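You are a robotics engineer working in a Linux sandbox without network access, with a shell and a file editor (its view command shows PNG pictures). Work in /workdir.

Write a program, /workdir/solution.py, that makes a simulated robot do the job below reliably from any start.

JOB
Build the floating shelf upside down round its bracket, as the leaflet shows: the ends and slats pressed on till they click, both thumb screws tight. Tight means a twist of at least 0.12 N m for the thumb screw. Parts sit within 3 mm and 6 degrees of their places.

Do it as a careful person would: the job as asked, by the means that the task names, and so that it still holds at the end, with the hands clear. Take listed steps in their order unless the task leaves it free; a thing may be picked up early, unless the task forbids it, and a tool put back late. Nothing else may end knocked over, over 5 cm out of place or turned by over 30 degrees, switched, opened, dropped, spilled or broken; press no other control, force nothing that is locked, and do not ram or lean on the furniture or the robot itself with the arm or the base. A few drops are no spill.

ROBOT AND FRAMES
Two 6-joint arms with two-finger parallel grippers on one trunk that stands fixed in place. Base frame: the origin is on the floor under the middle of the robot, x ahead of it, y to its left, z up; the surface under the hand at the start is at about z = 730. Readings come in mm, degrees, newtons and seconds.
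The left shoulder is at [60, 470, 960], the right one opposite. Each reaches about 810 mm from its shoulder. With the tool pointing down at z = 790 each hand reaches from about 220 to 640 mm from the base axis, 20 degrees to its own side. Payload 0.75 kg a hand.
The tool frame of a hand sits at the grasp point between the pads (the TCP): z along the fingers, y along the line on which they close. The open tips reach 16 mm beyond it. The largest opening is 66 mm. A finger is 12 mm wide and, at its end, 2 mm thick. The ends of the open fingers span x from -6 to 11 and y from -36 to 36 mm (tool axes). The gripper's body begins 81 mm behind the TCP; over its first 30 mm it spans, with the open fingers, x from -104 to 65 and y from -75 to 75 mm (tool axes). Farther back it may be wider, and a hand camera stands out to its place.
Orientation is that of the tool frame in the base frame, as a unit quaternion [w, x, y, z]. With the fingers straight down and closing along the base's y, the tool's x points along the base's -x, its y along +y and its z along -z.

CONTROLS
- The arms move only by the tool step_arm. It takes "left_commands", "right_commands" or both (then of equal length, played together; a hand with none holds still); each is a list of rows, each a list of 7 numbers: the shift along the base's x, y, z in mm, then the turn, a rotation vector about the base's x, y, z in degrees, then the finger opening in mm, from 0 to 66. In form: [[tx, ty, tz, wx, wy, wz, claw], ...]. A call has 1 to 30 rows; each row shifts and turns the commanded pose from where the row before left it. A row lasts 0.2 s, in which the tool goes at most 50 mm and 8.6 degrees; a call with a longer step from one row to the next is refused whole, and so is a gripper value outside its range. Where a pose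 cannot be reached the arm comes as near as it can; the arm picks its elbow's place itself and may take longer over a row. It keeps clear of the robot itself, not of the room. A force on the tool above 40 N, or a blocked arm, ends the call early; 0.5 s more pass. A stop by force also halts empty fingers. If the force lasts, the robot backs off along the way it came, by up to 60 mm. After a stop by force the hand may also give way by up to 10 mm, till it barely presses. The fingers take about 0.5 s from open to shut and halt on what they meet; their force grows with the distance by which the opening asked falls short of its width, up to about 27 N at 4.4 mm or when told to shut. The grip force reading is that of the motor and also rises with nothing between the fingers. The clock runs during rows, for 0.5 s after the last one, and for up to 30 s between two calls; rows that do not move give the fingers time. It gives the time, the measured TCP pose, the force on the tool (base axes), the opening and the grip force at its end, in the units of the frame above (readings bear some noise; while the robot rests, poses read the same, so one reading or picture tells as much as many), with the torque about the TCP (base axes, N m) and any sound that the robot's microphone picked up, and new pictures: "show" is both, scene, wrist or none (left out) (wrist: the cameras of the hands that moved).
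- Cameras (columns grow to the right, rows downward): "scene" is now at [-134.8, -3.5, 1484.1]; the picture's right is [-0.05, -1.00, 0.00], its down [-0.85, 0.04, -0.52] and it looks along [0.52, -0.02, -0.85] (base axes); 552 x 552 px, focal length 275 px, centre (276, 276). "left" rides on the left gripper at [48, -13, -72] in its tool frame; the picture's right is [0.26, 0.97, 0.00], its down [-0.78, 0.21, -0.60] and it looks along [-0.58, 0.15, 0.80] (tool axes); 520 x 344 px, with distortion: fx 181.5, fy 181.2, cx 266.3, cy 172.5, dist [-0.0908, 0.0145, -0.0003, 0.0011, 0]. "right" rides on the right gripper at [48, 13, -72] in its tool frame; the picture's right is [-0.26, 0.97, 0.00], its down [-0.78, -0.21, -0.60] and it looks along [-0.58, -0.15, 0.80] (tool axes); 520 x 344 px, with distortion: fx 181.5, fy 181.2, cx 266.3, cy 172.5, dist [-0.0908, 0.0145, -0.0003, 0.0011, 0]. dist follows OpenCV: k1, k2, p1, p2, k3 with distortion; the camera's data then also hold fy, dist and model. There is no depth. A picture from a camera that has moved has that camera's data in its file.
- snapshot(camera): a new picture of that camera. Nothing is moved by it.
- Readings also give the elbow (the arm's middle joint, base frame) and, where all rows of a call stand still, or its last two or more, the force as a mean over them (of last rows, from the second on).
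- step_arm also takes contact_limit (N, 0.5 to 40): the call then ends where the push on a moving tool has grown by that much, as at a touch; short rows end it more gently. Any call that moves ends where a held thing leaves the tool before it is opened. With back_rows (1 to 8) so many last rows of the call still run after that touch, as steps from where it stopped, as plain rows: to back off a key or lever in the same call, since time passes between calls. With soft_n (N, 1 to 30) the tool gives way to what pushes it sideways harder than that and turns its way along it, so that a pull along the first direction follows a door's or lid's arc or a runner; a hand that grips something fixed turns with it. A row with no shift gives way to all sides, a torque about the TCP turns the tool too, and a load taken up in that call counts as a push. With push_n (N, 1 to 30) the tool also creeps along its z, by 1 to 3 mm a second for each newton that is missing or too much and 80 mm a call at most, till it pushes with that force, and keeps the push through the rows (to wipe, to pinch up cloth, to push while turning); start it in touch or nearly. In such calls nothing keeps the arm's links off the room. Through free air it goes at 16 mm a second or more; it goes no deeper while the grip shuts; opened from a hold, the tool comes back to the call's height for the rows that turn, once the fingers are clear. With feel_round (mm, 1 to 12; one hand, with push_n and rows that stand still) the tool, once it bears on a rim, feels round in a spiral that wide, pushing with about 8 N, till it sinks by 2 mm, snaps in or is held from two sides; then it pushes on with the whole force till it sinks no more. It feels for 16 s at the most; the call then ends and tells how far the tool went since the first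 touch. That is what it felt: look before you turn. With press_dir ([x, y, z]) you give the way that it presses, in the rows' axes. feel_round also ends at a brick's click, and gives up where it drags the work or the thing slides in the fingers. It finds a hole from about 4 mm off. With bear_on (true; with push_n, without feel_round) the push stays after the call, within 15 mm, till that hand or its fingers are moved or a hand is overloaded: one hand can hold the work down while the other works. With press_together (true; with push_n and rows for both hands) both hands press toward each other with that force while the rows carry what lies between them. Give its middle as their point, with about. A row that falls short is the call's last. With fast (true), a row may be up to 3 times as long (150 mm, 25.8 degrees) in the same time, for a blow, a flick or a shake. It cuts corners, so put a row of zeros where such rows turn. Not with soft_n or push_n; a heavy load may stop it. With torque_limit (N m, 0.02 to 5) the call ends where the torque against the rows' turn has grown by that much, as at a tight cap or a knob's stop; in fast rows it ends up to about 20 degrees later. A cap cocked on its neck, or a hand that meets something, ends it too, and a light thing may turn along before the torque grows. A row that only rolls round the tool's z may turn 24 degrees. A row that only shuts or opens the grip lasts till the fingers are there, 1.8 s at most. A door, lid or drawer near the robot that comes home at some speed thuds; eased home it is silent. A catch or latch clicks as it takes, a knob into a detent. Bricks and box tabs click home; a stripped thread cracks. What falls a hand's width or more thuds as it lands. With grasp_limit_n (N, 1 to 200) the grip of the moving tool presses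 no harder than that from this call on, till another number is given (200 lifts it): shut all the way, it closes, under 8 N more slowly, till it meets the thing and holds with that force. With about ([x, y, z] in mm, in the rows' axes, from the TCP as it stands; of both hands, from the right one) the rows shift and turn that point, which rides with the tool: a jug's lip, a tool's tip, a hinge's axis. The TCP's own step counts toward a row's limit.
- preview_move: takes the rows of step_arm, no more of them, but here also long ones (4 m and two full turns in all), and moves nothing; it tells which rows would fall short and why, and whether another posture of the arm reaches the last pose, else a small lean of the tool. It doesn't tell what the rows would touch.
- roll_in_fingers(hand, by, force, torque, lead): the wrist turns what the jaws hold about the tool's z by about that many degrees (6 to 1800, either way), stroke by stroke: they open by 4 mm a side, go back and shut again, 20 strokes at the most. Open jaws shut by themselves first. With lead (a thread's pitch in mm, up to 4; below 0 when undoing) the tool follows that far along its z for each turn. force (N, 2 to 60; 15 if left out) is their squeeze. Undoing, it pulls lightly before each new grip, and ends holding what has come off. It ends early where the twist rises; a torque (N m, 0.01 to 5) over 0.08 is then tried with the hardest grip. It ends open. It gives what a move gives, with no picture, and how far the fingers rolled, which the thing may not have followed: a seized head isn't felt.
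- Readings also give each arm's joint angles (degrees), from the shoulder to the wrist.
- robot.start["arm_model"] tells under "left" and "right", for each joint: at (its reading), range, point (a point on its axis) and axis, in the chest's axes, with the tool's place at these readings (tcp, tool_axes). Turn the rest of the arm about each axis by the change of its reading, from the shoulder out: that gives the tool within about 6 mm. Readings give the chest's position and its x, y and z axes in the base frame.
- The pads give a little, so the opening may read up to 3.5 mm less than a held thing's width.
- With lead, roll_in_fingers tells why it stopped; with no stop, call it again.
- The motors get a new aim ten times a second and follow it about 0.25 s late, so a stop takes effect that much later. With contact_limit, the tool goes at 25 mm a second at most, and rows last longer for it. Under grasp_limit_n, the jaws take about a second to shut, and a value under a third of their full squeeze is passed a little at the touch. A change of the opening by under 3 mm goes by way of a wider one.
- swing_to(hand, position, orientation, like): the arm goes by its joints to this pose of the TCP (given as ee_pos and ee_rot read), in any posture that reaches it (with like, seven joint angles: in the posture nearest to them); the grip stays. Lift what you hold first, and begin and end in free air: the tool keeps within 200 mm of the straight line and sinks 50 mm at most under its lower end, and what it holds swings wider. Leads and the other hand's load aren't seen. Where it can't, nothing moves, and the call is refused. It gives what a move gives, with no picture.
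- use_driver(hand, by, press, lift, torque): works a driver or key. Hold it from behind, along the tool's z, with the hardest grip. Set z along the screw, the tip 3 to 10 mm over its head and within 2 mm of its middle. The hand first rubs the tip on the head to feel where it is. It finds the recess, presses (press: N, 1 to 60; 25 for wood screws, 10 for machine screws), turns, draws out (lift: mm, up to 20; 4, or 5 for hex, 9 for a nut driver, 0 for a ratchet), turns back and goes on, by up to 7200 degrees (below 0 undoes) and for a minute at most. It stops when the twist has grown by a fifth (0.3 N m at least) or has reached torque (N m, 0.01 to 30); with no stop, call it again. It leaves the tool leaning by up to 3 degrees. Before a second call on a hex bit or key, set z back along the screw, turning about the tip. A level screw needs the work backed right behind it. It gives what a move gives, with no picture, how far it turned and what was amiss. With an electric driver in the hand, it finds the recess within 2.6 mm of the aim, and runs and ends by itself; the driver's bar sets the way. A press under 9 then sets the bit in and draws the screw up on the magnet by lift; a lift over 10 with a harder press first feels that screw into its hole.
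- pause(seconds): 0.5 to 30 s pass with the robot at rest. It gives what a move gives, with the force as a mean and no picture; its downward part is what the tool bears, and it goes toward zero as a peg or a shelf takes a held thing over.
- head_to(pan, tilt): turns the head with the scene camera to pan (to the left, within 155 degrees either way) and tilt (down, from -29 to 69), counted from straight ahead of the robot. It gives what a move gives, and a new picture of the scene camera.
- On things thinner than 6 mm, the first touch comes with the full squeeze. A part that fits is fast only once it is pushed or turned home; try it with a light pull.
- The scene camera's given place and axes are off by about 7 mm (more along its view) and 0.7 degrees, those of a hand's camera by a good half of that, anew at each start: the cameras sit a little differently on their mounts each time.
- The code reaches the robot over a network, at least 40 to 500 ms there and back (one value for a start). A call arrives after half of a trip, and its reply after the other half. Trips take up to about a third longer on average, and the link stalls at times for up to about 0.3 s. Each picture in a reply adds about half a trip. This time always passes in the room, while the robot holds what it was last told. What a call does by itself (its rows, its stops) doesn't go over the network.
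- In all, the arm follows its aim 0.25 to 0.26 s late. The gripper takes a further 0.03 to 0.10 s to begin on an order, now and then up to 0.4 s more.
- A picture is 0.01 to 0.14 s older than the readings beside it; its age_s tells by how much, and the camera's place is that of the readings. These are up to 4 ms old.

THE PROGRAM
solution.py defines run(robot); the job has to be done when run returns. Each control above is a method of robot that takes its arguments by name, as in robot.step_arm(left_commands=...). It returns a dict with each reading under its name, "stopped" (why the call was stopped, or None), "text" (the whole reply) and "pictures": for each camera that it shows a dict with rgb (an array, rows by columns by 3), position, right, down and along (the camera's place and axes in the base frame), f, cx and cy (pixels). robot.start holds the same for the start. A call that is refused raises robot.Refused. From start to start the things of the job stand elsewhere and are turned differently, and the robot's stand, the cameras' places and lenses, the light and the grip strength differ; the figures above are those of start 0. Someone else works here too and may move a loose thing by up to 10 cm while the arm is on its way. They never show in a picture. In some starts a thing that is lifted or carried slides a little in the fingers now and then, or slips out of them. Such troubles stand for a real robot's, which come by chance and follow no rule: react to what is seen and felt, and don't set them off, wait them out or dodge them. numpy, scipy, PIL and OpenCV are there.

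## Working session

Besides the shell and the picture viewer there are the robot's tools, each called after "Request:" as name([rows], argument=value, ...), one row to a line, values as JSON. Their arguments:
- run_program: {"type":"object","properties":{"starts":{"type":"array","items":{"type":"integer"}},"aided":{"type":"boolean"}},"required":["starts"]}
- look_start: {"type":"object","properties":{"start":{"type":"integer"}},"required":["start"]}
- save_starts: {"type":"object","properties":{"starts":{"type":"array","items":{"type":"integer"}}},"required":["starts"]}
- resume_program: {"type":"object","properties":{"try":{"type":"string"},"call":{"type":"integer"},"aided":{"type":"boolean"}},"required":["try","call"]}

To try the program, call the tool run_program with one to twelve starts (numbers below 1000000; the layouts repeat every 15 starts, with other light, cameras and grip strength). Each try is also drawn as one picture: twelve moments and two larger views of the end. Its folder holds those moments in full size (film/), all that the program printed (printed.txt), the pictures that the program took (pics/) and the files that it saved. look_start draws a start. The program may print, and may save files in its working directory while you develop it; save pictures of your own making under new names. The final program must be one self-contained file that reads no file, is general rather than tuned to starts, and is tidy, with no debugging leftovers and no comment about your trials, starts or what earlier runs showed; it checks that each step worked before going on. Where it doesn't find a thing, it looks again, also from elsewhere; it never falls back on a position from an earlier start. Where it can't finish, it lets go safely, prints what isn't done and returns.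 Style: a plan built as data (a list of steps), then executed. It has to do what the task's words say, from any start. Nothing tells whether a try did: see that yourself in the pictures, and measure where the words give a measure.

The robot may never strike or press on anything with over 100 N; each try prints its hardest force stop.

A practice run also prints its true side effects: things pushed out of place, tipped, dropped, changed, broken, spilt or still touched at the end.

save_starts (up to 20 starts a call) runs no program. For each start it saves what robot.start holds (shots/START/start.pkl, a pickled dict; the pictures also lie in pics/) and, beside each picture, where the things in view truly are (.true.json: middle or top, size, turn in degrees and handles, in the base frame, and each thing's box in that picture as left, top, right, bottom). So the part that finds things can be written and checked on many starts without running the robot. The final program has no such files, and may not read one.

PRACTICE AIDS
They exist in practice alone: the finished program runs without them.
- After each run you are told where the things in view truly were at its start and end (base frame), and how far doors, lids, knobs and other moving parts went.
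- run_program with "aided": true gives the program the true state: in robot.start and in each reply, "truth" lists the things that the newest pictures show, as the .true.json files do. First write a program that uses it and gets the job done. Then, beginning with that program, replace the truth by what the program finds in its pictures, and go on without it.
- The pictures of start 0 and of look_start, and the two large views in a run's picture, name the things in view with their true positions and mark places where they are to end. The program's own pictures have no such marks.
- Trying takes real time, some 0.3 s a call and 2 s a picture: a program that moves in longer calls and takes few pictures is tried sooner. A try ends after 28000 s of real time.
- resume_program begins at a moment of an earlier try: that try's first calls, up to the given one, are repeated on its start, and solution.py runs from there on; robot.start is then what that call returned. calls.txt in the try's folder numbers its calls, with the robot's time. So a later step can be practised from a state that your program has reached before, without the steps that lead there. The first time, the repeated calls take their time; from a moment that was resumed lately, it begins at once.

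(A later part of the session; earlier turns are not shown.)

```bash
cd /workdir; cat src/k_seating.py; cat dev/hooks.py dev/build.py
```

```text
# ---------------------------------------------------------------- seating parts on the panel

MOUTH = -51.5


class Seating:
    """Moves a held part near its seat on the panel, or on another base.

    Offsets are in the seat's axes, with x and y counted away from the arm's shoulder. Dips are the
    angles by which the far end and the far side of the part hang low.
    """

    def __init__(self, bench, arm, seat, base=None):
        self.bench, self.arm, self.part, self.seat, self.clicks = bench, arm, arm.held, seat, arm.clicks
        self.base = base or bench.panel
        way = outward(arm, self.place) @ self.place[:3, :3]
        self.signs, self.out = np.where(way < -1e-3, -1, 1), abs(way)
        self.signs[2] = 1
        self.side = np.cross(Z, self.out)

    @property
    def place(self):
        return self.base.pose @ self.seat

    @property
    def offset(self):
        return gap(self.place, self.part.pose)[:3] * self.signs

    @property
    def clicked(self):
        return self.arm.clicks > self.clicks

    def tool(self, offset, dips=(0, 0)):
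        angles = -self.signs[1] * dips[1], self.signs[0] * dips[0], 0
        return tool_for(self.arm, self.place @ twist(np.r_[self.signs * offset, angles]))

    def check(self):
        if self.base is self.bench.panel:
            self.bench.check(self.arm, self.base)
        else:
            self.bench.look(self.arm)

    def hover(self, offset, dips=(0, 0), above=32):
        """Comes down to an offset, with looks on the way."""
        slope = Z - 0.2 * self.out
        travel(self.bench, self.arm, self.tool(offset + above * slope, dips), 12)
        self.check()
        for height in (16, 7):
            self.arm.glide(self.tool(offset + height * slope, dips), 4)
            self.bench.look(self.arm)
        self.arm.glide(self.tool(offset, dips), 4)
        say('hover', offset, self.offset)

    def bear(self, spots, force, dips=(0, 0)):
        """Passes over some spots while bearing down. Tells how far the part sank."""
        height = self.offset[2]
        self.arm.through([self.tool(np.r_[spot[:2], height], dips) for spot in spots],
                         push=load(self.arm, -force * Z, self.part.pose[:3, 3]))
        say(' bear', spots[-1][:2], force, (gap(self.place, self.part.pose) * np.r_[self.signs, 1, 1, 1]).round(1), tru(self.arm, self.part.name[:4]))
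        return height - self.offset[2]

    def sweep(self, rim, dips, way, dither, back=2.2):
        """Creeps along a way with a low corner bearing on the rim, and levels the part as it sinks in."""
        along, share, sunk = -back, 1.0, self.bear([-back * way] * 3, 3, dips)
        for _ in range(20):
            inside = self.offset[2] < rim - 2.2
            share = max(0.0, share - 0.34 * inside)
            step = 0.8 * (sunk < 1 or share > 0)
            spots = [(along + step * k / 6) * way + np.sin(k * np.pi / 3) * dither for k in range(1, 7)]
            along, sunk = along + step, self.bear(spots, 3 + 1.5 * inside, np.multiply(dips, share))
            if self.clicked or along > 5 or (share == 0 and sunk < 1 and self.offset[2] < 2.5):
                break

    def leave(self, force=1.0, dips=(0, 0)):
        """Eases the load and lets go. Gives how far the part's corners are then from their places."""
        self.bear([self.offset] * 2, force, dips)
        let_go(self.bench, self.arm, self.base)
        self.part.fast = self.clicked
        return self.inspect()

    def inspect(self, spread=None):
        """Looks for the part in its seat, and gives how far its corners are from their places."""
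        part = self.part
        left = part.link.value
        part.put(self.place, self.base)
        self.check()
        view = self.bench.look(self.arm, {part: spread or (0.8, 0.4, 2, 0.3, 100 / part.shape.high[0], 0.3)})
        misses = carry(part.link.value, part.shape.corners) - carry(self.seat, part.shape.corners)
        say('FINAL', part.name, gap(self.seat, part.link.value), 'high', misses[:, 2].max(), agreement([view], part))
        if agreement([view], part)[0] < 0.48 and not part.fast:
            part.link.value = left
            part.lose()
            raise Trouble(f"the {part.name} is not seen in its place")
        return misses


def lowest(part, dips):
    """How far a part's low corner hangs under the middle of its foot."""
    return np.radians(dips) @ part.shape.high[:2]


def press(bench, point):
    """Presses on a point of the panel's axes with shut fingers. Tells whether a click was heard."""
    tools = np.array([shift(*point) @ turn(Z, way) @ turn(Y, lean) @ DOWN @ shift(-3.5, 0, -16.3)
                      for way in range(0, 360, 15) for lean in (0, 10, -10, 20, -20)])
    costs = np.array([strain(arm, bench.panel.pose @ tools) + 30 * (1 + tools[:, 2, 2]) for arm in bench.arms])
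    side, index = np.unravel_index(costs.argmin(), costs.shape)
    arm, clicks = bench.arms[side], bench.arms[side].clicks
    park(bench, arm.other)
    travel(bench, arm, moved(bench.panel.pose @ tools[index], 40 * Z), 8)
    bench.check(arm, bench.panel)
    tool = bench.panel.pose @ tools[index]
    arm.grip(0)
    arm.glide(moved(tool, 4 * Z), 4)
    for force in (5, 9, 14, 20):
        if arm.clicks == clicks:
            arm.through([moved(tool, Z * (arm.pose - tool)[2, 3])] * 3, push=load(arm, -force * Z, carry(bench.panel.pose, point)))
            say('press', force, (arm.pose - tool)[:3, 3], tru(arm, 'slat'))
    arm.through([arm.pose] * 2)
    arm.glide(moved(arm.pose, 45 * Z), 6)
    arm.grip(FULL_OPENING)
    bench.check(arm, bench.panel)
    return arm.clicks > clicks


def press_home(job, places):
    """Presses on the part at some places along its length till it clicks."""
    top = {END: 32}.get(job.part.shape, 6)
    for x in places:
        job.part.fast = job.part.fast or press(job.bench, carry(job.seat, (x, 0, top)))
    if not job.part.fast:
        raise Trouble(f"the {job.part.name} did not click")


def seat_rib(job):
    rim = 5 + lowest(job.part, (3, 3))
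    job.hover((rim + 3) * Z - 2.8 * job.out, (3, 3))
    job.sweep(rim, (3, 3), job.out, 2.5 * job.side)
    job.bear([job.offset + 1.0 * X] * 3, 5)
    if job.leave()[:, 2].max() > 3:
        raise Trouble("the rib rides on the rim of its groove")


def seat_spar(job):
    """Pecks till the spar's notches take the ribs, then slides it along them into theirs.

    It is never slid lengthwise while it bears on the ribs, for that would roll them over.
    """
    job.hover(np.array([0, -5, 35.0]))
    for tried, x in enumerate(np.resize([0, 0.7, -0.7, 0, 1.4, -1.4, 0.4, 2.1, -2.1], 27)):
        if tried:
            job.arm.glide(job.tool((x, -5, 42)), 4)
            if tried % 3 == 0:
                job.check()
            job.arm.glide(job.tool((x, -5, 35)), 3)
        stalls = 0
        while stalls < 2 and job.offset[2] > 25:
            stalls += job.bear([(x, -5)] * 2, 2.5 + stalls) < 1
        if job.offset[2] <= 25:
            break
    else:
        raise Trouble("the spar's notches did not take the ribs")
    for _ in range(8):
        if job.offset[2] < 15.5 or job.bear([(0, -4.5)] * 2, 4, (0, 2)) < 1:
            break
    job.sweep(14, (0, 2), Y, 0.8 * Y, 3.5)
    job.bear([(0, job.offset[1])] * 3, 6)
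    if job.offset[2] > 6:
        raise Trouble("the ribs' notches did not take the spar")
    job.leave()


def seat_end(job):
    rim = 6 + lowest(job.part, (1, 2))
    job.hover((rim + 3) * Z - 2.8 * job.out, (1, 2), 40)
    job.sweep(rim, (1, 2), job.out, 2.5 * job.side)
    job.bear([job.offset] * 3, 8)
    if not job.clicked and job.offset[2] > 4:
        raise Trouble("the end did not find its dowels")
    job.leave()
    press_home(job, (0,))


def seat_bracket(job):
    """Feels for the spar's windows with the arms' tips, held a little low, and slides the bracket in."""
    arm, part = job.arm, job.part

    def tool(x, y, z):
        return tool_for(arm, job.place @ shift(x + 50, y, z + 16) @ turn(Y, 2.5) @ shift(-50, 0, -16))

    def reach():
        """How far the arm that lags is from its place."""
        return (carry(inverse(job.place) @ part.pose, [(50, y, 16) for y in ARMS])[:, 0] - 50).min()

    travel(job.bench, arm, tool(MOUTH - 14, 0, 25), 8)
    job.check()
    try:
        for y in (0, 1, -1, 0, 2, -2, 0.5, -0.5):
            arm.glide(tool(MOUTH - 9, y, 8), 4)
            job.check()
            arm.glide(tool(MOUTH - 4, y, 3), 3)
            job.bench.look(arm)
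            for k in range(7):
                arm.through([tool(MOUTH + min(k, 3) - 0.5, y + side, 2.5 - 0.8 * k) for side in (0.7, -0.7, 0)], push=np.zeros(6))
            arm.glide(tool(MOUTH + 8, y, -1), 1.5, push=np.zeros(6))
            job.check()
            say('bracket', y, reach(), tru(arm, 'bracket', 'panel'))
            if reach() > MOUTH + 4:
                break
        else:
            raise Trouble("the bracket's arms did not find the windows")
        for x in (-30, -20, -10, -3, 0, 0, 0, 0):
            if x or abs(job.offset[0]) > 0.7:
                arm.glide(tool(x, 0, -0.03 * (x - MOUTH)), 2)
                job.check()
                say('slide', x, gap(job.place, part.pose), tru(arm, 'bracket', 'panel'))
        if reach() < -3:
            raise Trouble("the bracket stuck on its way in")
    except Trouble:
        if holds(arm, part.grasp.width):
            arm.glide(tool(MOUTH - 12, 0, 0), 3)
        raise
    job.leave()


def seat_slat(job):
    dips = (0, -3.5)
    job.hover(np.array([0, -0.5, 8.0]), dips, 40)
    job.bear([(0, 0)] * 3, 2.5, dips)
    for radius in (1.2, 2.0, 2.8, 3.4, 1.0):
        if not job.clicked:
            job.bear(ring(0, 0, 0, radius, 8), 3, dips)
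    job.leave(2, dips)
    press_home(job, (150, -150))


def sink_screw(job, depth):
    """Feels for a hole with the screw's tip, lowers the screw into it and lets go. Gives its depth."""
    arm, part = job.arm, job.part
    job.hover(3 * Z, above=40)
    for radius in (0, 0.8, 1.5, 2.2, 2.9, 3.6, 4.3, 5, 3.2, 1.5):
        if job.offset[2] > -2:
            job.bear(ring(0, 0, 0, radius, 6 + int(radius)), 1.5)
    if job.offset[2] <= -2:
        arm.glide(job.tool(-8 * Z), 1.5)
        job.bench.look(arm)
    if job.offset[2] > -4:
        raise Trouble("the thumb screw did not find its hole")
    for z in (-13, -depth):
        arm.glide(job.tool(z * Z), 1.5)
    job.bear([(0, 0)] * 2, 1)
    let_go(job.bench, arm, job.base)
    job.seat = job.seat @ shift(z=-depth)
    job.inspect((0.3, 0.3, 3.5, 1, 1, 0))


def seat_screw(job):
    sink_screw(job, THREAD_START + 2)
    job.seat = job.seat @ shift(z=job.offset[2])


def stand_screw(bench, arm, place):
    """If a pose is that of a screw in a bush or in the block, stands the held screw there."""
    holes = [(bench.panel, bush, THREAD_START + 2) for bush in bushes(bench)]
    for base, hole, depth in holes + [(bench.board, shift(*hole), BLOCK_DEPTH - 1) for hole in BLOCK_HOLES]:
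        if norm((base.pose @ hole - place)[:2, 3]) < 6:
            sink_screw(Seating(bench, arm, hole @ turn(Z, heading(inverse(base.pose @ hole) @ place)), base), depth)
            return True
    return False


# ---------------------------------------------------------------- tightening

STROKE, KNOB_OPENING = 160.0, 42.0
TIGHT, WRUNG = 0.13, (0.21, 0.19, 0.16)


class Winder:
    """Turns a thumb screw that stands in its bush, stroke by stroke, with the fingers straight down."""

    def __init__(self, bench, screw):
        self.bench, self.screw = bench, screw
        tools = np.array(alike(SCREW, screw.pose @ shift(z=37.5) @ DOWN))
        self.arm = min(bench.arms, key=lambda arm: strain(arm, tools).min())

    @property
    def depth(self):
        return (self.screw.seat - self.screw.link.value)[2, 3]

    def tool(self, roll, aside=0.0):
        joints = self.arm.joints_for(self.screw.pose @ shift(z=37.5) @ DOWN)
        if np.isnan(joints).any():
            raise Trouble("no hand reaches the thumb screw")
        return self.arm.true_pose(np.r_[joints[:5], roll]) @ shift(-aside)

    def approach(self):
        arm = self.arm
        park(self.bench, arm.other)
        travel(self.bench, arm, moved(self.tool(-STROKE), 35 * Z), 8)
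        self.measure(2.5)
        arm.opening = KNOB_OPENING
        arm.glide(moved(self.tool(-STROKE), 8 * Z), 4)

    def measure(self, spread):
        self.bench.check(self.arm, self.bench.panel)
        view = self.bench.look(self.arm, {self.screw: (0, 0, spread, 0, 0, 0)})
        say('depth', self.depth, agreement([view], self.screw), tru(self.arm, 'screw', 'panel'))

    def grip(self, aside=0.0, within=1.5):
        """Shuts the fingers on the knob, which may lie aside of the axis, where it fills more of the pads."""
        arm = self.arm
        self.measure(1)
        tool = self.tool(arm.joints[5], aside)
        if arm.miss(tool, 0) > within + 0.5:
            arm.go(tool, within, 3, lever=0, tries=6)
            arm.relax()
        say('grip', gap(tool, arm.pose))
        arm.grip(0)
        if not holds(arm, 22.4):
            raise Trouble("the fingers missed the thumb screw")

    def stroke(self):
        """Turns the screw on, and tells whether the twist has risen to that of a tight screw."""
        arm = self.arm
        self.grip()
        try:
            arm.roll_to(STROKE, 20 if self.depth < THREAD_END - 2 else 8, torque_limit=TIGHT)
            resists = False
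        except Trouble:
            resists = "torque" in str(arm.reply["stopped"])
        say('stroke', resists, arm.joints[5], arm.torque, arm.width)
        arm.grip(KNOB_OPENING)
        arm.roll_to(-STROKE)
        return resists

    def restart(self):
        """Lifts a screw that has dropped past the start of its thread, and lowers it upright."""
        self.grip()
        for depth in (THREAD_START - 5, THREAD_START + 2):
            self.screw.link.value = self.screw.seat @ shift(z=-depth)
            self.arm.glide(self.tool(self.arm.joints[5]), 1.5, rest=1)
        self.arm.grip(KNOB_OPENING)
        self.arm.relax()
        self.measure(3)

    def wring(self):
        """A stop by torque winds back, so the last turn runs on till the pads slip. Gives its twist."""
        arm = self.arm
        self.grip(3.5, 1.0)
        arm.roll_to(arm.aim[5] + 20, 2)
        reached = abs(arm.torque[2]) * holds(arm, 22.4)
        say('finish', reached, arm.torque, arm.width)
        arm.grip(KNOB_OPENING)
        arm.roll_to(-STROKE)
        return reached


def tighten(bench, step):
    winder, idle = Winder(bench, bench.part_in(step.seat)), 0
    winder.approach()
    if winder.depth > THREAD_END - 2 and not winder.screw.turned:
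        winder.restart()
    for _ in range(20):
        winder.screw.turned = True
        if winder.stroke():
            winder.measure(1)
            winder.screw.fast = winder.depth > THREAD_END - 2 and any(winder.wring() > least for least in WRUNG)
        idle = idle + 1 if winder.depth > THREAD_END - 1 else 0
        if winder.screw.fast or idle > 5:
            break
    winder.arm.glide(moved(winder.arm.pose, 45 * Z), 6)
    winder.arm.grip(FULL_OPENING)
    if not winder.screw.fast:
        winder.screw.turned = False
        raise Trouble("the thumb screw did not get tight")
import pickle,os,time,traceback
np.set_printoptions(precision=2,suppress=True,linewidth=220)
START=int(os.getcwd().split('start')[-1]) if 'start' in os.getcwd() else 0
LOG=open('dev.txt','w',buffering=1) if 'start' in os.getcwd() else None
STATE={'t':0,'n':0,'calls':0}
def NOTE(*a): pass
def say(*a): print('[%d c%d]'%(STATE['t'],STATE['calls']),*[('%.2f'%x if isinstance(x,(float,np.floating)) else re.sub(r'(?<=\[) +|(?<= ) +| +(?=\])','',str(x))) for x in a],file=LOG)
def _draw(view,s=1.5):
    im=cv2.resize(np.ascontiguousarray(view.rgb[...,::-1]),None,fx=s,fy=s,interpolation=cv2.INTER_CUBIC)
    for m in gather([view],None,2,4):
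        hit=(m.strength*np.exp(-.5*(m.offsets/.9)**4)).max(1)
        for p,h in zip(m.pixels,hit): cv2.circle(im,tuple(np.int32(((p+.5)*s-.5)*16)),12,(0,255,0) if h>.3 else (255,0,255),-1,cv2.LINE_AA,4)
    return np.ascontiguousarray(im[::-1,::-1]) if view.rgb.shape[0]!=view.rgb.shape[1] else im
_look=Bench.look
def _hook_look(self,arm,sought=None,*a,**k):
    t=time.process_time(); before=arm.pose; old={p:p.link.value for p in self.bodies}; v=_look(self,arm,sought,*a,**k); t=time.process_time()-t
    STATE['n']+=1; n=STATE['n']; im=_draw(v); cv2.putText(im,'%d t%d %s'%(n,STATE['t'],arm.hand),(4,14),0,.5,(0,255,255),1); cv2.imwrite('v%03d.jpg'%n,im)
    txt=' '.join('%s:%.2f/%d%s'%(p.name,*agreement([v],p),str(gap(old[p],p.link.value).round(1))+_terr(p)) for p in dict.fromkeys([*(sought or {}),*([arm.held] if arm.held else [])]) if p in old)
    txt+=''.join(' ABS:%s%d'%(p.name[:4],p.absences) for p in self.loose() if p.absences)
    say('  look',n,arm.hand[0],'%.1fs'%t,gap(before,arm.pose).round(1),'P%.2f/%d B%.2f/%d'%(*agreement([v],self.panel),*agreement([v],self.board)),txt)
    pickle.dump(dict(rgb=v.rgb,focal=v.focal,centre=v.centre,dist=v.dist,tool=arm.pose,mount=arm.mount.value,width=arm.width,hand=arm.hand,truth=STATE.get('truth'),old=[old.get(p) for p in self.parts],board=self.board.pose,joints=arm.joints,errors=arm.errors,parts=[(p.name,p.pose,'arm' if isinstance(p.on,Arm) else p.on and 'panel') for p in self.parts]),open('v%03d.pkl'%n,'wb'))
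    return v
Bench.look=_hook_look
CL=[]; _call=Arm.call
def _hook_call(self,control,**o):
    q=self.joints; r=_call(self,control,**o); CL.append((self.hand,control,o,q,self.joints,self.aim,self.wound,self.held and self.held.name,r['stopped'],r.get(self.hand+'_force'))); len(CL)%200 or pickle.dump(CL,open('cl.pkl','wb')); STATE['t']=r['t']; STATE['calls']+=1
    extra=[l for l in r['text'].split('\n') if not any(l.startswith(k) for k in ('t:','left_','right_','left j','right j','chest','head pan','truth'))]
    if extra or r['stopped']: say('  >>',control,' | '.join(extra)[:300])
    return r
Arm.call=_hook_call
_view=Bench.view
class _Tap:
    def __init__(s,r): s.r=r
    def snapshot(s,**k): x=s.r.snapshot(**k); STATE['truth']=x.get('truth') or []; return x
def _hook_view(self,arm):
    STATE['calls']+=1; r=self.robot; self.robot=_Tap(r)
    try: return _view(self,arm)
    finally: self.robot=r
def _terr(p):
    T=[x for x in STATE.get('truth',[]) if dict(slat='plain',end='end piece').get(p.name,p.name) in x['name'] and p.name!='board']
    if not T: return ''
    x=min(T,key=lambda x:norm(p.middle-x['centre'])); tilt=np.degrees(np.arccos(np.clip(p.pose[2,2],-1,1)))
    return ' E%s t%.1f/%d'%(str((p.middle-x['centre']).round(1)),tilt,x['tilt'])
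Bench.view=_hook_view
def tru(arm,*keys):
    return ' '.join('%s(%d,%d,%d)y%dt%d'%(k[0],*x['centre'],x['yaw'],x['tilt']) for k in keys for x in arm.reply.get('truth') or [] if k in x['name'])

_run=run
def run(robot):
    t=time.process_time()
    try: _run(robot)
    except Exception: say('CRASH',traceback.format_exc())
    say('END cpu',time.process_time()-t)
import glob,sys
# build.py [upto-letter] [extra files]: concatenates src into solution.py
up=sys.argv[1] if len(sys.argv)>1 else 'z'
t=''.join(open(f).read().rstrip('\n')+'\n\n\n' for f in sorted(glob.glob('/workdir/src/*.py')) if f.split('/')[-1][0]<=up)+''.join(open(f).read().rstrip('\n')+'\n\n\n' for f in sys.argv[2:])
open('/workdir/solution.py','w').write(t.rstrip('\n')+'\n'); compile(t,'solution.py','exec'); print(t.count('\n'),'lines')
```

```bash
cd /workdir; for f in lib.py ed.py tum.py st.py dry.py sum.py w.sh step.sh q.py v.sh det2.py; do echo "### $f"; cat dev/$f; done
```

```text
### lib.py
import glob,pickle,sys,time,os
for _f in sorted(glob.glob('/workdir/src/*.py')): exec(compile(open(_f).read(),_f,'exec'))
np.set_printoptions(precision=2,suppress=True,linewidth=190)
def camT(pic):
    u,_,v=np.linalg.svd(np.stack([pic['right'],pic['down'],pic['along']],1)); return pose(u@v,pic['position'])
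def readT(st,h):
    q=st[h+'_ee_rot']; return pose(Rotation.from_quat([*q[1:],q[0]]).as_matrix(),st[h+'_ee_pos'])
def draw(view,bodies=None,s=1.2,rot=True,text='',gamma=1):
    im=cv2.resize(np.ascontiguousarray(view.rgb[...,::-1]),None,fx=s,fy=s,interpolation=cv2.INTER_CUBIC)
    if gamma!=1: im=(255*(im/255.)**gamma).astype(np.uint8)
    for m in gather([view],bodies,2,3 if s>1.5 else 4):
        hit=(m.strength*np.exp(-.5*(m.offsets/.9)**4)).max(1)
        for p,h in zip(m.pixels,hit): cv2.circle(im,tuple(np.int32(((p+.5)*s-.5)*16)),12,(0,255,0) if h>.3 else (255,0,255),-1,cv2.LINE_AA,4)
    if rot and view.rgb.shape[0]!=view.rgb.shape[1]: im=np.ascontiguousarray(im[::-1,::-1])
    cv2.putText(im,str(text),(4,14),0,.5,(0,255,255),1)
    return im
def sheet(ims,cols,name='/workdir/pics/a.png'):
    h=max(i.shape[0] for i in ims); w=max(i.shape[1] for i in ims)
    W=np.zeros((h*((len(ims)+cols-1)//cols),w*cols,3),np.uint8)
    for k,i in enumerate(ims): W[k//cols*h:k//cols*h+i.shape[0],k%cols*w:k%cols*w+i.shape[1]]=i
    cv2.imwrite(name,W)
def survey(s): return [e for e in pickle.load(open(glob.glob(f'/workdir/runs/00[67]_start{s}/log.pkl')[0],'rb')) if 'pic' in e]
def truths(L):
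    th={}
    for e in L:
        for x in e['truth'] or []: th[(x['name'],tuple(x['centre']))]=x
    return list(th.values())
def true_bodies(th):
    B=[]
    for x in th:
        c=x['centre']; n=x['name']; z=x['foot_top_z'][0]; k=None
        if x['tilt']: continue
        if 'rib' in n: k='RIB',shift(c[0],c[1],z)@turn(Z,x['yaw']+90)
        if 'spar' in n: k='SPAR',shift(c[0],c[1],z)@turn(Z,x['yaw'])
        if 'end piece' in n: k='END',shift(c[0],c[1],z)@turn(Z,x['yaw']+90)
        if 'slat' in n: k=('DRILLED' if 'drill' in n and 'DRILLED' in globals() else 'SLAT'),shift(c[0],c[1],z)@turn(Z,x['yaw'])
        if 'panel' in n: k='PANEL',shift(c[0],c[1],z)@turn(Z,x['yaw']+90)
        if 'board' in n: k='BOARD',shift(c[0],c[1],739)@turn(Z,x['yaw']+90)
        if 'bracket' in n and 'BRACKET' in globals(): k='BRACKET',shift(c[0],c[1],z)@turn(Z,x['yaw']+90)
        if 'screw' in n and 'SCREW' in globals(): k='SCREW',shift(c[0],c[1],z)
        if k: b=Body(globals()[k[0]],[Link(k[1])]); b.name=k[0]; B.append(b)
    return B
MOUNTS=pickle.load(open('/workdir/dev/mounts.pkl','rb'))
def hand_view(e,s,B,mount=None):
    h=e['cam']; t=Link(readT(e['state'],h)); w=e['state'][h+'_gripper_width']
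    v=View(e['pic'],[t,mount or Link(MOUNTS[s,h])],B+[Body(FINGER,[t,Link(finger_pose(sd,w))],1.0) for sd in (-1,1)]); v.tool=t; v.read=t.value; v.h=h; v.q=np.delete(e['state'][h+'_joint angles'],2); return v
def ortho(v,T,ur,vr,s=4,grid=10,gamma=1,text=''):
    U,W=np.meshgrid(np.arange(ur[0],ur[1],1/s),np.arange(vr[1],vr[0],-1/s)); P=carry(inverse(v.pose)@T,np.stack([U,W,0*U],-1))
    uv=v.project(P).astype(np.float32); uv[P[...,2]<10]=-9
    im=cv2.remap(np.ascontiguousarray(v.rgb[...,::-1]),uv,None,cv2.INTER_CUBIC); im=(255*(im/255.)**gamma).astype(np.uint8)
    for u in range(int(np.ceil(ur[0]/grid))*grid,int(ur[1]),grid):
        x=int(round((u-ur[0])*s)); im[::3,x]=(255,0,0) ; 
        if u%(2*grid)==0: cv2.putText(im,str(u),(x+1,im.shape[0]-3),0,.35,(0,0,255))
    for w in range(int(np.ceil(vr[0]/grid))*grid+0,int(vr[1]),grid):
        y=min(int(round((vr[1]-w)*s)),im.shape[0]-1); im[y,::3]=(255,0,0)
        if w%(2*grid)==0: cv2.putText(im,str(w),(1,y-1),0,.35,(0,0,255))
    cv2.putText(im,str(text),(30,12),0,.45,(0,255,255))
    return im
def plot(series,w=400,h=260,title='',xr=None,yr=None,lines=True):
    im=np.full((h,w,3),255,np.uint8); X_=np.concatenate([s[0] for s in series]); Y_=np.concatenate([s[1] for s in series])
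    x0,x1=xr or (X_.min(),X_.max()+1e-9); y0,y1=yr or (Y_.min(),Y_.max()+1e-9)
    f=lambda x,y:(int(40+(x-x0)/(x1-x0)*(w-50)),int(h-20-(y-y0)/(y1-y0)*(h-40)))
    for v in np.linspace(y0,y1,5): cv2.line(im,f(x0,v),f(x1,v),(220,220,220)); cv2.putText(im,'%.2f'%v,(0,f(x0,v)[1]+3),0,.35,(0,0,0))
    for v in np.linspace(x0,x1,5): cv2.putText(im,'%.1f'%v,(f(v,y0)[0]-15,h-5),0,.35,(0,0,0))
    for k,s in enumerate(series):
        c=[(255,0,0),(0,0,255),(0,160,0),(200,0,200),(0,160,200),(100,100,100),(200,160,0),(0,0,0)][k%8]; P=[f(x,y) for x,y in zip(*s)]
        for a,b in zip(P,P[1:]):
            if lines: cv2.line(im,a,b,c,1,cv2.LINE_AA)
        for a in P: cv2.circle(im,a,2,c,-1)
    cv2.putText(im,title,(45,12),0,.45,(0,0,0)); return im
SHAPES=dict(rib=RIB,spar=SPAR,end=END,drilled=DRILLED,slat=SLAT,plain=SLAT,panel=PANEL,bracket=BRACKET,screw=SCREW,thumb=SCREW)
def say(*a): V and print('   ',*[np.round(x,2) if not isinstance(x,str) else x for x in a])
V='-v' in sys.argv
NOTE=say
def load_view(f):
    d=pickle.load(open(f,'rb')); tool=Link(d['tool']); parts=[]
    class A: link=tool
    for n,P,on in d['parts']:
        p=Part(n,SHAPES[n.split()[0]],P); parts.append(p)
        if on=='arm': p.put(P,A)
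    fingers=[Body(FINGER,[tool,Link(finger_pose(s,d['width']))],1.0) for s in (-1,1)]
    v=View(dict(rgb=d['rgb'],f=d['focal'][0],fy=d['focal'][1],cx=d['centre'][0]+.5,cy=d['centre'][1]+.5,dist=d['dist']),[tool,Link(d['mount'])],[Part('board',STOCKED if d.get('stocked') else BOARD,d['board'])]+parts,fingers)
    v.tool=tool; v.parts=parts; v.held=next((p for p in parts if p.on),None); v.fingers=fingers; v.d=d
    return v
def zoom(v,box,s=4,bodies=None,text=''):
    im=draw(v,bodies,s=s,rot=False)[box[1]*s:box[3]*s,box[0]*s:box[2]*s]; im=np.ascontiguousarray(im[::-1,::-1]); cv2.putText(im,str(text),(4,14),0,.5,(0,255,255),1); return im

def bare_bench(board,panel):
    b=Bench.__new__(Bench); b.random=np.random.default_rng(0); b.kit=[Part(n,s) for n,s,c in KIT for _ in range(c)]; b.board=Part('board',BOARD); b.panel=b.kit[0]; b.board.put(board); b.panel.put(panel); b.searches=0; return b
### ed.py
def ed(f,*pairs):
    f='/workdir/src/'+f if '/' not in f else f
    import glob
    f=glob.glob(f+'*')[0]; t=open(f).read()
    for a,b in zip(pairs[::2],pairs[1::2]):
        assert t.count(a)==1,(t.count(a),a)
        t=t.replace(a,b)
    open(f,'w').write(t)
def fn(f,name,new,end=None):
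    "replaces a top-level def/class or (indented) method by name"
    import glob,re
    f=glob.glob('/workdir/src/'+f+'*')[0]; t=open(f).read()
    m=list(re.finditer(r'^( *)(def|class) %s\b'%name,t,re.M)); assert len(m)==1,(name,len(m)); m=m[0]
    e=re.compile(r'\n\n+ {0,%d}\S'%len(m[1])).search(t,m.end())
    while e and len(m[1])==0 and t[e.start():e.end()].count('\n')<3: e=re.compile(r'\n\n+\S').search(t,e.end())
    open(f,'w').write(t[:m.start()]+new.strip('\n')+(t[e.start():] if e else '\n'))
### tum.py
exec(open('/workdir/dev/lib.py').read())
# tum.py RUN START name first last : the tumbled finder on some views
run,s,name,a,b=sys.argv[1:6]; d=f'runs/{int(run):03d}_start{s}'
views=[load_view(f'{d}/v{n:03d}.pkl') for n in range(int(a),int(b)+1)]; last=views[-1]
shape=SHAPES[name]; T=[x for v in views for x in v.d['truth'] if name in x['name']]
for v in views: v.bodies=[x for x in v.bodies if not ('-f' in sys.argv and getattr(x,'name','').startswith(name))]
bx,by=last.d['board'][:2,3]; t=time.process_time(); chart=Chart(views,(bx-250,bx+260,by-440,by+470),2.5)
print('truth',{(tuple(x['centre']),x['yaw'],x['tilt']) for x in T},[len(t_.segments) for t_ in chart.traces])
L=chart.lines; print('lines %.1fs'%(time.process_time()-t))
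if V: print(*[l.round().astype(int).tolist() for l in L],sep='\n')
M=chart.tumbled(shape,6); print('poses %.1fs'%(time.process_time()-t)); R=[]
for m,P in M:
    p=Part(name,shape,P); vs=nearest_views(views,p); sc=try_out(vs,p,(1.5,1.5,1.5,2)); m2=chart.rate(shape,p.pose[None])[0]; R.append((sc+m2,p))
    print('%.2f %.2f fit %.2f shade %.2f ov %.2f'%(m,m2,sc,wrong_shade(vs,p),overlap(p,[x for x in last.bodies if hasattr(x,'name')])),p.middle.round(),round(heading(p.pose)),round(float(tilt(p.pose))))
p=max(R,key=lambda r:r[0])[1]
for v in views: v.bodies.append(p)
sheet([draw(v,[p],1.0) for v in views[:6]],3)
### st.py
__name__='x'
exec(open('/workdir/dev/dry.py').read())
def state(run,s,n):
    "the bench as the program knew it after look n"
    d=f'/workdir/runs/{run:03d}_start{s}'; b=fake(s%15); seen=set()
    D=pickle.load(open(f'{d}/v{n:03d}.pkl','rb'))
    for k in range(n,0,-1):
        e=pickle.load(open(f'{d}/v{k:03d}.pkl','rb'))
        if e['hand'] not in seen: seen.add(e['hand']); a=getattr(b,e['hand']); a.errors=e['errors']; a.mount.value=e['mount']
        if len(seen)==2: break
    for p in b.kit: p.found=False
    b.board.put(D['board'])
    for nm,P,on in D['parts']:
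        p=b.missing(nm)[0]; p.put(P,b.panel if on=='panel' else None)
        if on=='panel':
            st=[t for t in PLAN if t.name==nm and norm((t.seat-p.link.value)[:2,3])<8]
            if st: p.seat=st[0].seat; p.fast=True
    b.target=b.panel.pose
    return b
def why(b,p,top=14):
    s=Stop(b,p,p.pose); G=GRASPS[p.shape]; rows=[]
    print(p.name,'board',carry(inverse(b.board.pose),p.middle).round(),'trunk',carry(inverse(b.trunk),p.middle).round(),round(heading(p.pose)),round(tilt(p.pose)),'down:',(tilt(s.tools)>127).sum(),'reach',np.isfinite(s.costs).sum(1))
    for k in np.nonzero(np.isfinite(s.costs).any(0))[0]:
        t=s.tools[k]; o,r=opening_for(b,t,G[k].width,p,p); pts=carry(t,hand_points(o))
        cl={q.name:q.shape.clearance(carry(inverse(q.pose),pts)).min() for q in b.bodies if q is not p}; cl['table']=pts[:,2].min()-TABLE_Z
        w=min(cl,key=cl.get); rows.append((min(r,off_trunk(b,t)),k,(G[k].pose@PINCH)[:3,3].round(),t[:3,2].round(2),t[:3,0].round(1),s.costs[:,k].round(1),round(r,1),w,round(off_trunk(b,t),1)))
    for r in sorted(rows,key=lambda r:-r[0])[:top]: print(' ',*r[1:])
### dry.py
exec(open('/workdir/dev/lib.py').read())
import json
def tru(*a): return ''
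def true_part_pose(x):
    n=x['name']; c=np.array(x['centre'],float); nm,sh=[(a,b) for a,b,_ in KIT if a in n][0]
    R=turn(Z,x['yaw']+(90 if sh in (RIB,END,PANEL,BRACKET) else 0))
    if x['tilt']:
        if sh is SCREW: R=turn(Z,TILTWAY(c))@turn(Y,x['tilt'])
        elif sh is BRACKET: R=R@turn(Y,x['tilt'])
        elif sh is RIB: R=turn(Z,-90)@turn(X,90)
        else: R=R@turn(X,90)
    return nm,shift(*c)@R@shift(*-(sh.low+sh.high)/2)
def fake(s,noise=0):
    f=glob.glob(f'shots/{s}/**/*scene*.true.json',recursive=True)
    th=json.load(open(f[0])); th=th if isinstance(th,list) else th.get('things',th)
    st=pickle.load(open(f'shots/{s}/start.pkl','rb'))
    class R: start=st
    b=Bench(R); bd=[x for x in th if 'board' in x['name']][0]; b.board.put(shift(*bd['centre'][:2],739)@turn(Z,bd['yaw']+90))
    global TILTWAY
    TILTWAY=lambda c: 180 if c[0]-bd["centre"][0]>170 else 270
    for x in th:
        if any(a in x['name'] for a,*_ in KIT):
            nm,P=true_part_pose(x); b.missing(nm)[0].put(P)
    b.surveyed=True; return b
LEGS=[]
def set_out(bench,leg):
    part=leg.start.part; x=''
    if isinstance(leg.start,Passing):
        _,given,place=leg.start.ways[bench.arms.index(leg.arm),GRASPS[part.shape].index(leg.grasp)]
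        x='PASS'; say(leg.arm.other.joints_for(place@given.pose),leg.arm.joints_for(place@leg.grasp.pose),hands_apart(given.pose,given.width,leg.grasp.pose,leg.grasp.width+16))
    LEGS.append('%s%s:%s%.0f'%(x,part.name[0],leg.arm.hand[0].upper(),leg.cost)); leg.arm.held=part
def put_down(bench,arm,place):
    LEGS[-1]+='>(%d,%d)'%tuple(carry(inverse(bench.board.pose),place[:3,3])[:2]); arm.held.put(place); arm.held=None
def drag(bench,t):
    leg=best_leg(Stop(bench,bench.panel,bench.panel.pose),Stop(bench,bench.panel,t,lift=80)); LEGS.append('DRAG%d:%.0f'%(round(gap(bench.board.pose,t)[1]),leg.cost)); bench.panel.put(t)
if __name__=='__main__':
  for s in [int(a) for a in sys.argv[1:] if a[0]!='-']:
    b=fake(s); t=time.process_time(); LEGS.clear()
    try:
        while (step:=next_step(b)):
            if step.act is fit:
                arm,seat=fetch(b,step.name,step.seat,step.lift); p=arm.held; arm.held=None; p.put(b.panel.pose@seat@shift(z=-20*(p.shape is SCREW)),b.panel); p.seat=step.seat; p.fast=True
            else: step.act(b,step)
    except Trouble as e: LEGS.append('TROUBLE '+str(e))
    print(s,'%.0fs'%(time.process_time()-t),*LEGS,flush=True)
### sum.py
import sys,glob,re
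# sum.py RUN [starts] : compact story of each try
for d in sorted(glob.glob(f'/workdir/runs/{int(sys.argv[1]):03d}_start*'),key=lambda d:int(d.split('start')[-1])):
    s=int(d.split('start')[-1])
    if len(sys.argv)>2 and str(s) not in sys.argv[2:]: continue
    L=open(d+'/dev.txt').read().split('\n'); out=[]; n=0
    for l in L:
        m=re.match(r'\[(\d+) c(\d+)\] +(\S+) ?(.*)',l)
        if not m:
            if 'Error' in l: out.append('!!'+l[:150])
            continue
        t,c,k,r=m.groups()
        if k=='look': n=int(r.split()[0])
        if k=='STEP':
            w=r.split(); out.append({'find':'F','slide':'P' if 'panel' in r else 'B','set':'r' if 'rib in' in r else 'S','press':'e' if ' end ' in r else 's','put':'t','tighten':'T','stand':'Z'}[w[0]]+t)
        if k in('TROUBLE','TROUBLE2','CRASH','ABSENT'): out.append('\n    <<%s t%s v%d %s>>'%(k,t,n,r[-110:].strip()))
        if k=='END': out.append('END%s %s'%(t,r))
    print(s,'L%d'%(s%15),*out)
    print('    =>',open(d+'/printed.txt').read().strip().split('\n')[-1][:150] if glob.glob(d+'/printed.txt') else 'running')
### w.sh
#!/bin/bash
# w.sh RUN START t0 t1 [width]
awk -F'[][ ]' -v a=$3 -v b=$4 '/^\[/{on=($2>=a && $2<=b)} on' /workdir/runs/$(printf %03d $1)_start$2/dev.txt | sed 's/np.float64//g; s/-0\. /0 /g; s/\. / /g; s/\.\]/]/g; s/ c[0-9]*\]/]/; s/\(0\.[0-9][0-9]\)[0-9]*/\1/g' | cut -c1-${5:-200}
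### step.sh
#!/bin/bash
# step.sh RUN START 'pattern' [width] : log of steps whose name matches
awk -v p="$3" '/ STEP /{on=($0 ~ p)} on' /workdir/runs/$(printf %03d $1)_start$2/dev.txt | grep -v 'stops so far: [0-9]*, the hardest at [0-9]* N$' | sed 's/np.float64//g; s/-0\. /0 /g; s/\. / /g; s/\.\]/]/g; s/ c[0-9]*\]/]/; s/\(0\.[0-9][0-9]\)[0-9]*/\1/g' | cut -c1-${4:-200}
### q.py
import pickle,sys,numpy as np
# q.py RUN START n... : truth in views
d=f'/workdir/runs/{int(sys.argv[1]):03d}_start{sys.argv[2]}'
key=[a for a in sys.argv[3:] if not a.isdigit()]
for n in [a for a in sys.argv[3:] if a.isdigit()]:
    v=pickle.load(open(f'{d}/v{int(n):03d}.pkl','rb'))
    print(n,' '.join('%s(%d,%d,%d)y%dt%d'%(x['name'].split()[-1][:4],*x['centre'],x['yaw'],x['tilt']) for x in v['truth'] or [] if any(k in x['name'] for k in key)))
### v.sh
#!/bin/bash
# v.sh RUN START cols scale n... : marked views -> pics/a.png
d=/workdir/runs/$(printf %03d $1)_start$2; c=$3; s=$4; shift 4
python /workdir/dev/mont.py /workdir/pics/a.png $c $s 0 $(for n in "$@"; do printf "$d/v%03d.jpg " $n; done)
### det2.py
exec(open('/workdir/dev/lib.py').read())
# det2.py RUN START first last [-v]: replays find_parts on these views, parts known as in the last one
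a=[int(x) for x in sys.argv[1:] if x[0]!='-']; run=f'runs/{a[0]:03d}_start{a[1]}'
views=[load_view(f'{run}/v{n:03d}.pkl') for n in range(a[2],a[3]+1)]; last=views[-1]
bench=bare_bench(last.d['board'],last.parts[0].pose)
for p in last.parts[1:]: bench.missing(p.name)[0].put(p.pose)
bx,by=bench.board.pose[:2,3]; t=time.process_time()
d=find_parts(bench,views,(bx-250,bx+260,by-440,by+470)); print(time.process_time()-t,[(n,p.round()) for n,p in d if bench.missing(n)])
```

```bash
cd /workdir; export OMP_NUM_THREADS=1 OPENBLAS_NUM_THREADS=1; dev/step.sh 41 32 'put the right' 150 | head -50; dev/step.sh 41 37 'put the' 130 | grep -v look | head -60
```

```text
[1172] STEP put the right thumb screw in
[1172] LEG thumb screw 6.97 left Stop [-5 1 37 17 131 -8] [450.39 -128.61 787] -29.27
[1181]  look 179 l 0.1s [0 1 -0.3 -0.1 0 0.1] P0.00/0 B0.67/124 thumb screw:0.70/28[-0.8 0.9 0.2 1.7 -0.5 -0.2] E[-3.5 7.1 1.3] t1.9/0
[1185]  look 180 l 0.1s [1.4 0.8 -0.9 0.1 0.1 -0.2] P0.75/56 B0.60/203 thumb screw:0.82/41[0.4 0.2 0.2 0 0 -0.1] E[-3.2 6.8 1.5] t1.9/0
[1188]  look 181 l 0.2s [0.5 0.7 0.2 0 0 -0] P0.70/62 B0.64/207 thumb screw:0.85/44[-0.4 0.3 -0.1 0 -0.1 0] E[-3.1 7.3 1.4] t1.9/0
[1193] at thumb screw [0.05 -0.39 1.28 0.31 -0.12 -0.1]
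[1201] TROUBLE put the right thumb screw in the fingers missed the thumb screw 
[1215] STEP put the right thumb screw in
[1215] LEG thumb screw 7.06 left Stop [1 -5 39 -113 87 50] [449.58 -128.2 787] -150.02
[1222]  look 182 l 0.1s [0.7 1 0.3 0 0.1 0] P0.86/7 B0.72/121 thumb screw:0.74/27[0 0.4 -0.3 1.1 0 -0.1] E[-4 7.4 1.1] t2.9/0
[1226]  look 183 l 0.1s [0.3 0.3 0 0 0.1 0.2] P0.00/0 B0.61/102 thumb screw:0.63/44[0.2 0 0.1 0.1 0 -0] E[-3.9 7.2 1.2] t3.0/0
[1228]  look 184 l 0.1s [0.3 -0.1 0.3 0 0.1 0.1] P0.00/0 B0.65/124 thumb screw:0.62/46[0.3 -0.7 -0.1 0.1 0 -0] E[-4.3 6.5 1.1] t3.1/0
[1233] at thumb screw [-0.52 1.23 -0.04 -0.05 -0.22 0.07]
[1237]  look 185 l 0.1s [-0.2 0.2 0 0 0 0.1] P0.00/0 B0.76/121 thumb screw:0.91/51[0.2 -0.8 0.8 -3.8 -1.1 0.1] E[-4 7.4 1.4] t1.2/1
[1243]  look 186 l 0.2s [0 -0.2 0 0 0.1 -0.1] P0.60/119 B0.64/138 panel:0.60/119[0.2 0.1 0 0 0 0.5] E[-13.2 8.2 0] t0.0/0 thumb screw:0.95/51[-0.2 0.2
[1246]  look 187 l 0.2s [-0.2 -0.1 -0.3 0.1 0 -0] P0.58/128 B0.53/132 thumb screw:0.96/51[-0.1 0.1 0 0.2 0.1 -0] E[-13.6 8.1 -0.3] t0.5/0
[1249]  look 188 l 0.1s [0.2 0 0.3 0 0 -0] P0.73/138 B0.66/127 thumb screw:0.95/51[0 0.1 0 0.1 0 -0] E[-13.6 8 0.3] t0.7/0
[1251] hover [0 0 3] [-0.11 -1.14 0.62]
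[1253]  bear [0 0] 1.50 [0.8 -0.1 -1.9 0 -0.1 0.2] t(465,-136,801)y129t0 t(620,295,758)y-90t0
[1255]  bear [0.4 -0.69] 1.50 [0.6 -0.3 -5.7 -0.1 0 0.1] t(465,-136,797)y129t0 t(620,295,758)y-90t0
[1256]  look 189 l 0.1s [0.2 0.1 0.2 0 0.1 0] P0.73/157 B0.58/119 thumb screw:0.77/39[0 0.1 -0.1 0.3 0.2 -0] E[-13.5 8.1 0.3] t0.3/1
[1261]  bear (0, 0) 1 [0.4 0.1 -14.5 0 0 0.1] t(465,-136,789)y129t0 t(620,295,758)y-90t0
[1267]  look 190 l 0.2s [-0.5 0 -0.1 0 0 0] P0.68/133 B0.58/136 panel:0.68/133[-0.8 0.8 0 0 0 -0.1] E[-13.5 8.4 0] t0.0/0
[1267]  look 191 l 0.1s [-0.4 -0.1 -0.2 0 0 0] P0.68/131 B0.53/136 thumb screw:0.65/45[-0.1 0 2.4 0.3 0.1 0] E[-14.7 8.5 -0.1] t0.3/0
[1267] FINAL thumb screw [-0.06 0.01 2.35 0.26 0.05 0] high 2.41 ((0.65), 45)
[1208] STEP put the right thumb screw in
[1208] LEG thumb screw 5.99 left Stop [-1 0 38 -169 45 22] [466.91 56.84 773] 148.83
[1228] at thumb screw [-0.01 0.38 0.94 -0.14 0.08 -0.31]
[1242] hover [0 0 3] [0.23 1.05 5.67]
[1244]  bear [0 0] 1.50 [0.8 0.3 5.9 0.2 0.3 -0] t(466,50,810)y46t3
[1246]  bear [0.4 -0.69] 1.50 [-0.8 -1.1 3.8 0 -0.1 -0.1] t(465,51,808)y46t3
[1248]  bear [0.94 -1.17] 1.50 [-1 -2.4 0.7 0.2 -0.3 0] t(466,53,804)y46t2
[1250]  bear [1.56 -1.56] 1.50 [-0.3 -1.2 -1.6 0.2 -0.4 -0.2] t(466,51,802)y46t2
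[1253]  bear [2.05 -2.05] 1.50 [0.4 -1.2 -2.4 0.2 -0.3 -0.2] t(466,51,802)y46t2
[1254] TROUBLE put the right thumb screw in the thumb screw did not find its hole 
[1278] TROUBLE2 the thumb screw is not where it was 
[1319] STEP put the right thumb screw in
[1319] LEG thumb screw 7.34 left Stop [1 0 38 -22 164 3] [467.01 56.99 773] -61.35
[1336] at thumb screw [-0.42 0.16 0.66 -0.11 0.15 -0.14]
[1344]  >> step_arm stopped in row 13 (left hand): the held thing left the tool; the commanded pose is now the measured one
[1344] TROUBLE put the right thumb screw in the left arm was stopped: stopped in row 13 (left hand): the held thing left the tool;
[1402] STEP put the right thumb screw in
[1402] TROUBLE put the right thumb screw in no hand can bring the thumb screw to its place 
[1419] STEP put the right thumb screw in
[1419] TROUBLE put the right thumb screw in no hand can bring the thumb screw to its place 
[1432] STEP put the right thumb screw in
[1432] TROUBLE put the right thumb screw in no hand can bring the thumb screw to its place 
[1444] STEP put the right thumb screw in
[1444] TROUBLE put the right thumb screw in no hand can bring the thumb screw to its place 
[1456] END cpu 215.75
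```

```bash
cd /workdir; ls runs/041_start32 | grep -v '^v[0-9]'; grep -n -E 't=?.?119[3-9]' runs/041_start32/calls.txt | head; sed -n 5,8p runs/041_start32/calls.txt | cut -c1-300; dev/w.sh 41 37 1250 1345 190
```

```text
calls.txt
cl.pkl
dev.txt
film
film.png
pics
printed.txt
solution.py
5 9.3 s snapshot
6 15.0 s step_arm
7 16.7 s step_arm
8 18.3 s step_arm
[1250]  bear [1.56 -1.56] 1.50 [-0.3 -1.2 -1.6 0.2 -0.4 -0.2] t(466,51,802)y46t2
[1253]  bear [2.05 -2.05] 1.50 [0.4 -1.2 -2.4 0.2 -0.3 -0.2] t(466,51,802)y46t2
[1254]  look 208 l 0.2s [0 -0.2 0 0.1 0 0.1] P0.84/255 B0.45/258 thumb screw:0.70/38[0 0 0.2 0 -0.2 -0.1] E[3.7 6.6 -0.5] t0.5/2
[1254] TROUBLE put the right thumb screw in the thumb screw did not find its hole 
[1261]  look 209 l 0.2s [-0.1 0 -0.1 0 0 0.1] P0.80/219 B0.46/299 thumb screw:0.69/44[0 -0.2 0 -0.2 -0.1 -0] E[3.5 6.6 -0.4] t0.6/2
[1265]  look 210 l 0.1s [0.6 -0.3 0.3 0 0 -0] P0.00/0 B0.21/88 thumb screw:0.79/44[0 -0.5 -0.1 -0.6 -0.1 0] E[6.2 7.3 -0.7] t6.8/7
[1268]  look 211 l 0.1s [0 0 -0.1 0 0 -0] P0.00/0 B0.07/124 thumb screw:0.78/44[0 -0.1 0 -0.2 -0.1 0] E[6.3 7.9 -1.1] t5.9/6
[1269]  look 212 l 0.1s [0.1 0 0 0 0 0] P0.00/0 B0.06/127 thumb screw:0.76/44[0 0 0 -0.1 -0.1 -0] E[5.6 7.7 -0.8] t7.0/7
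[1278]  look 213 l 0.1s [0 0.1 -0.1 0 0 0] P0.00/0 B0.14/97 thumb screw:0.09/46[0.5 -1 0.1 -0.2 -0.1 0] E[10.8 4.8 6.5] t6.8/63 ABS:thum1
[1278] TROUBLE2 the thumb screw is not where it was 
[1289] STEP find the parts
[1293]  look 214 l 0.1s [-0.9 -0.3 0 -0.1 -0.1 -0.2] P0.79/47 B0.29/123 
[1297]  look 215 l 0.1s [0 0.1 -0.2 0 0 -0] P0.00/0 B0.23/223 
[1302]  look 216 l 0.1s [-1.5 0.4 0 0.1 -0.1 0] P0.68/127 B0.30/288 
[1310]  look 217 l 0.1s [0 -0.1 -0.2 0 0 0] P0.00/0 B0.29/227 
[1314]  look 218 l 0.1s [0.7 -0.7 0 0.1 0.1 0.1] P0.00/0 B0.12/227 
[1319]  look 219 l 0.1s [-0.2 -0.3 0.8 0 -0.1 -0.1] P0.73/104 B0.42/267 
[1319] screw [634.34 305.27 748] [((0.51), 54), ((0.44), 116), ((0.43), 31), ((0.42), 25), ((0.41), 28), ((0.41), 28)]
[1319] STEP put the right thumb screw in
[1319] LEG thumb screw 7.34 left Stop [1 0 38 -22 164 3] [467.01 56.99 773] -61.35
[1328]  look 220 l 0.1s [-0.3 0.3 0.3 0.1 0 -0.2] P0.72/73 B0.19/169 thumb screw:0.66/27[-1 0.5 -0.3 -0.1 0.1 -0] E[1.9 5.3 1.3] t7.0/0
[1330]  look 221 l 0.1s [0.3 -0.5 -0.3 0.1 0 -0] P0.00/0 B0.33/227 thumb screw:0.70/32[0.6 -0.4 0.1 0 0.1 -0.1] E[2.6 5.2 1.3] t7.0/0
[1332]  look 222 l 0.1s [0.3 -0.2 0.1 0 0 -0] P0.00/0 B0.19/243 thumb screw:0.64/40[0.4 0 0.2 0 0 -0] E[3 5.4 1.4] t7.0/0
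[1336] at thumb screw [-0.42 0.16 0.66 -0.11 0.15 -0.14]
[1340]  look 223 l 0.1s [0 -0.6 -0.1 0.1 0 -0] P0.00/0 B0.20/228 thumb screw:0.53/47[0.9 -0.2 0.3 -0.1 -0.3 0] E[3.8 4.1 1.6] t6.9/1
[1344]  >> step_arm stopped in row 13 (left hand): the held thing left the tool; the commanded pose is now the measured one
[1344] TROUBLE put the right thumb screw in the left arm was stopped: stopped in row 13 (left hand): the held thing left the tool; the commanded pose is now the measured one 
```

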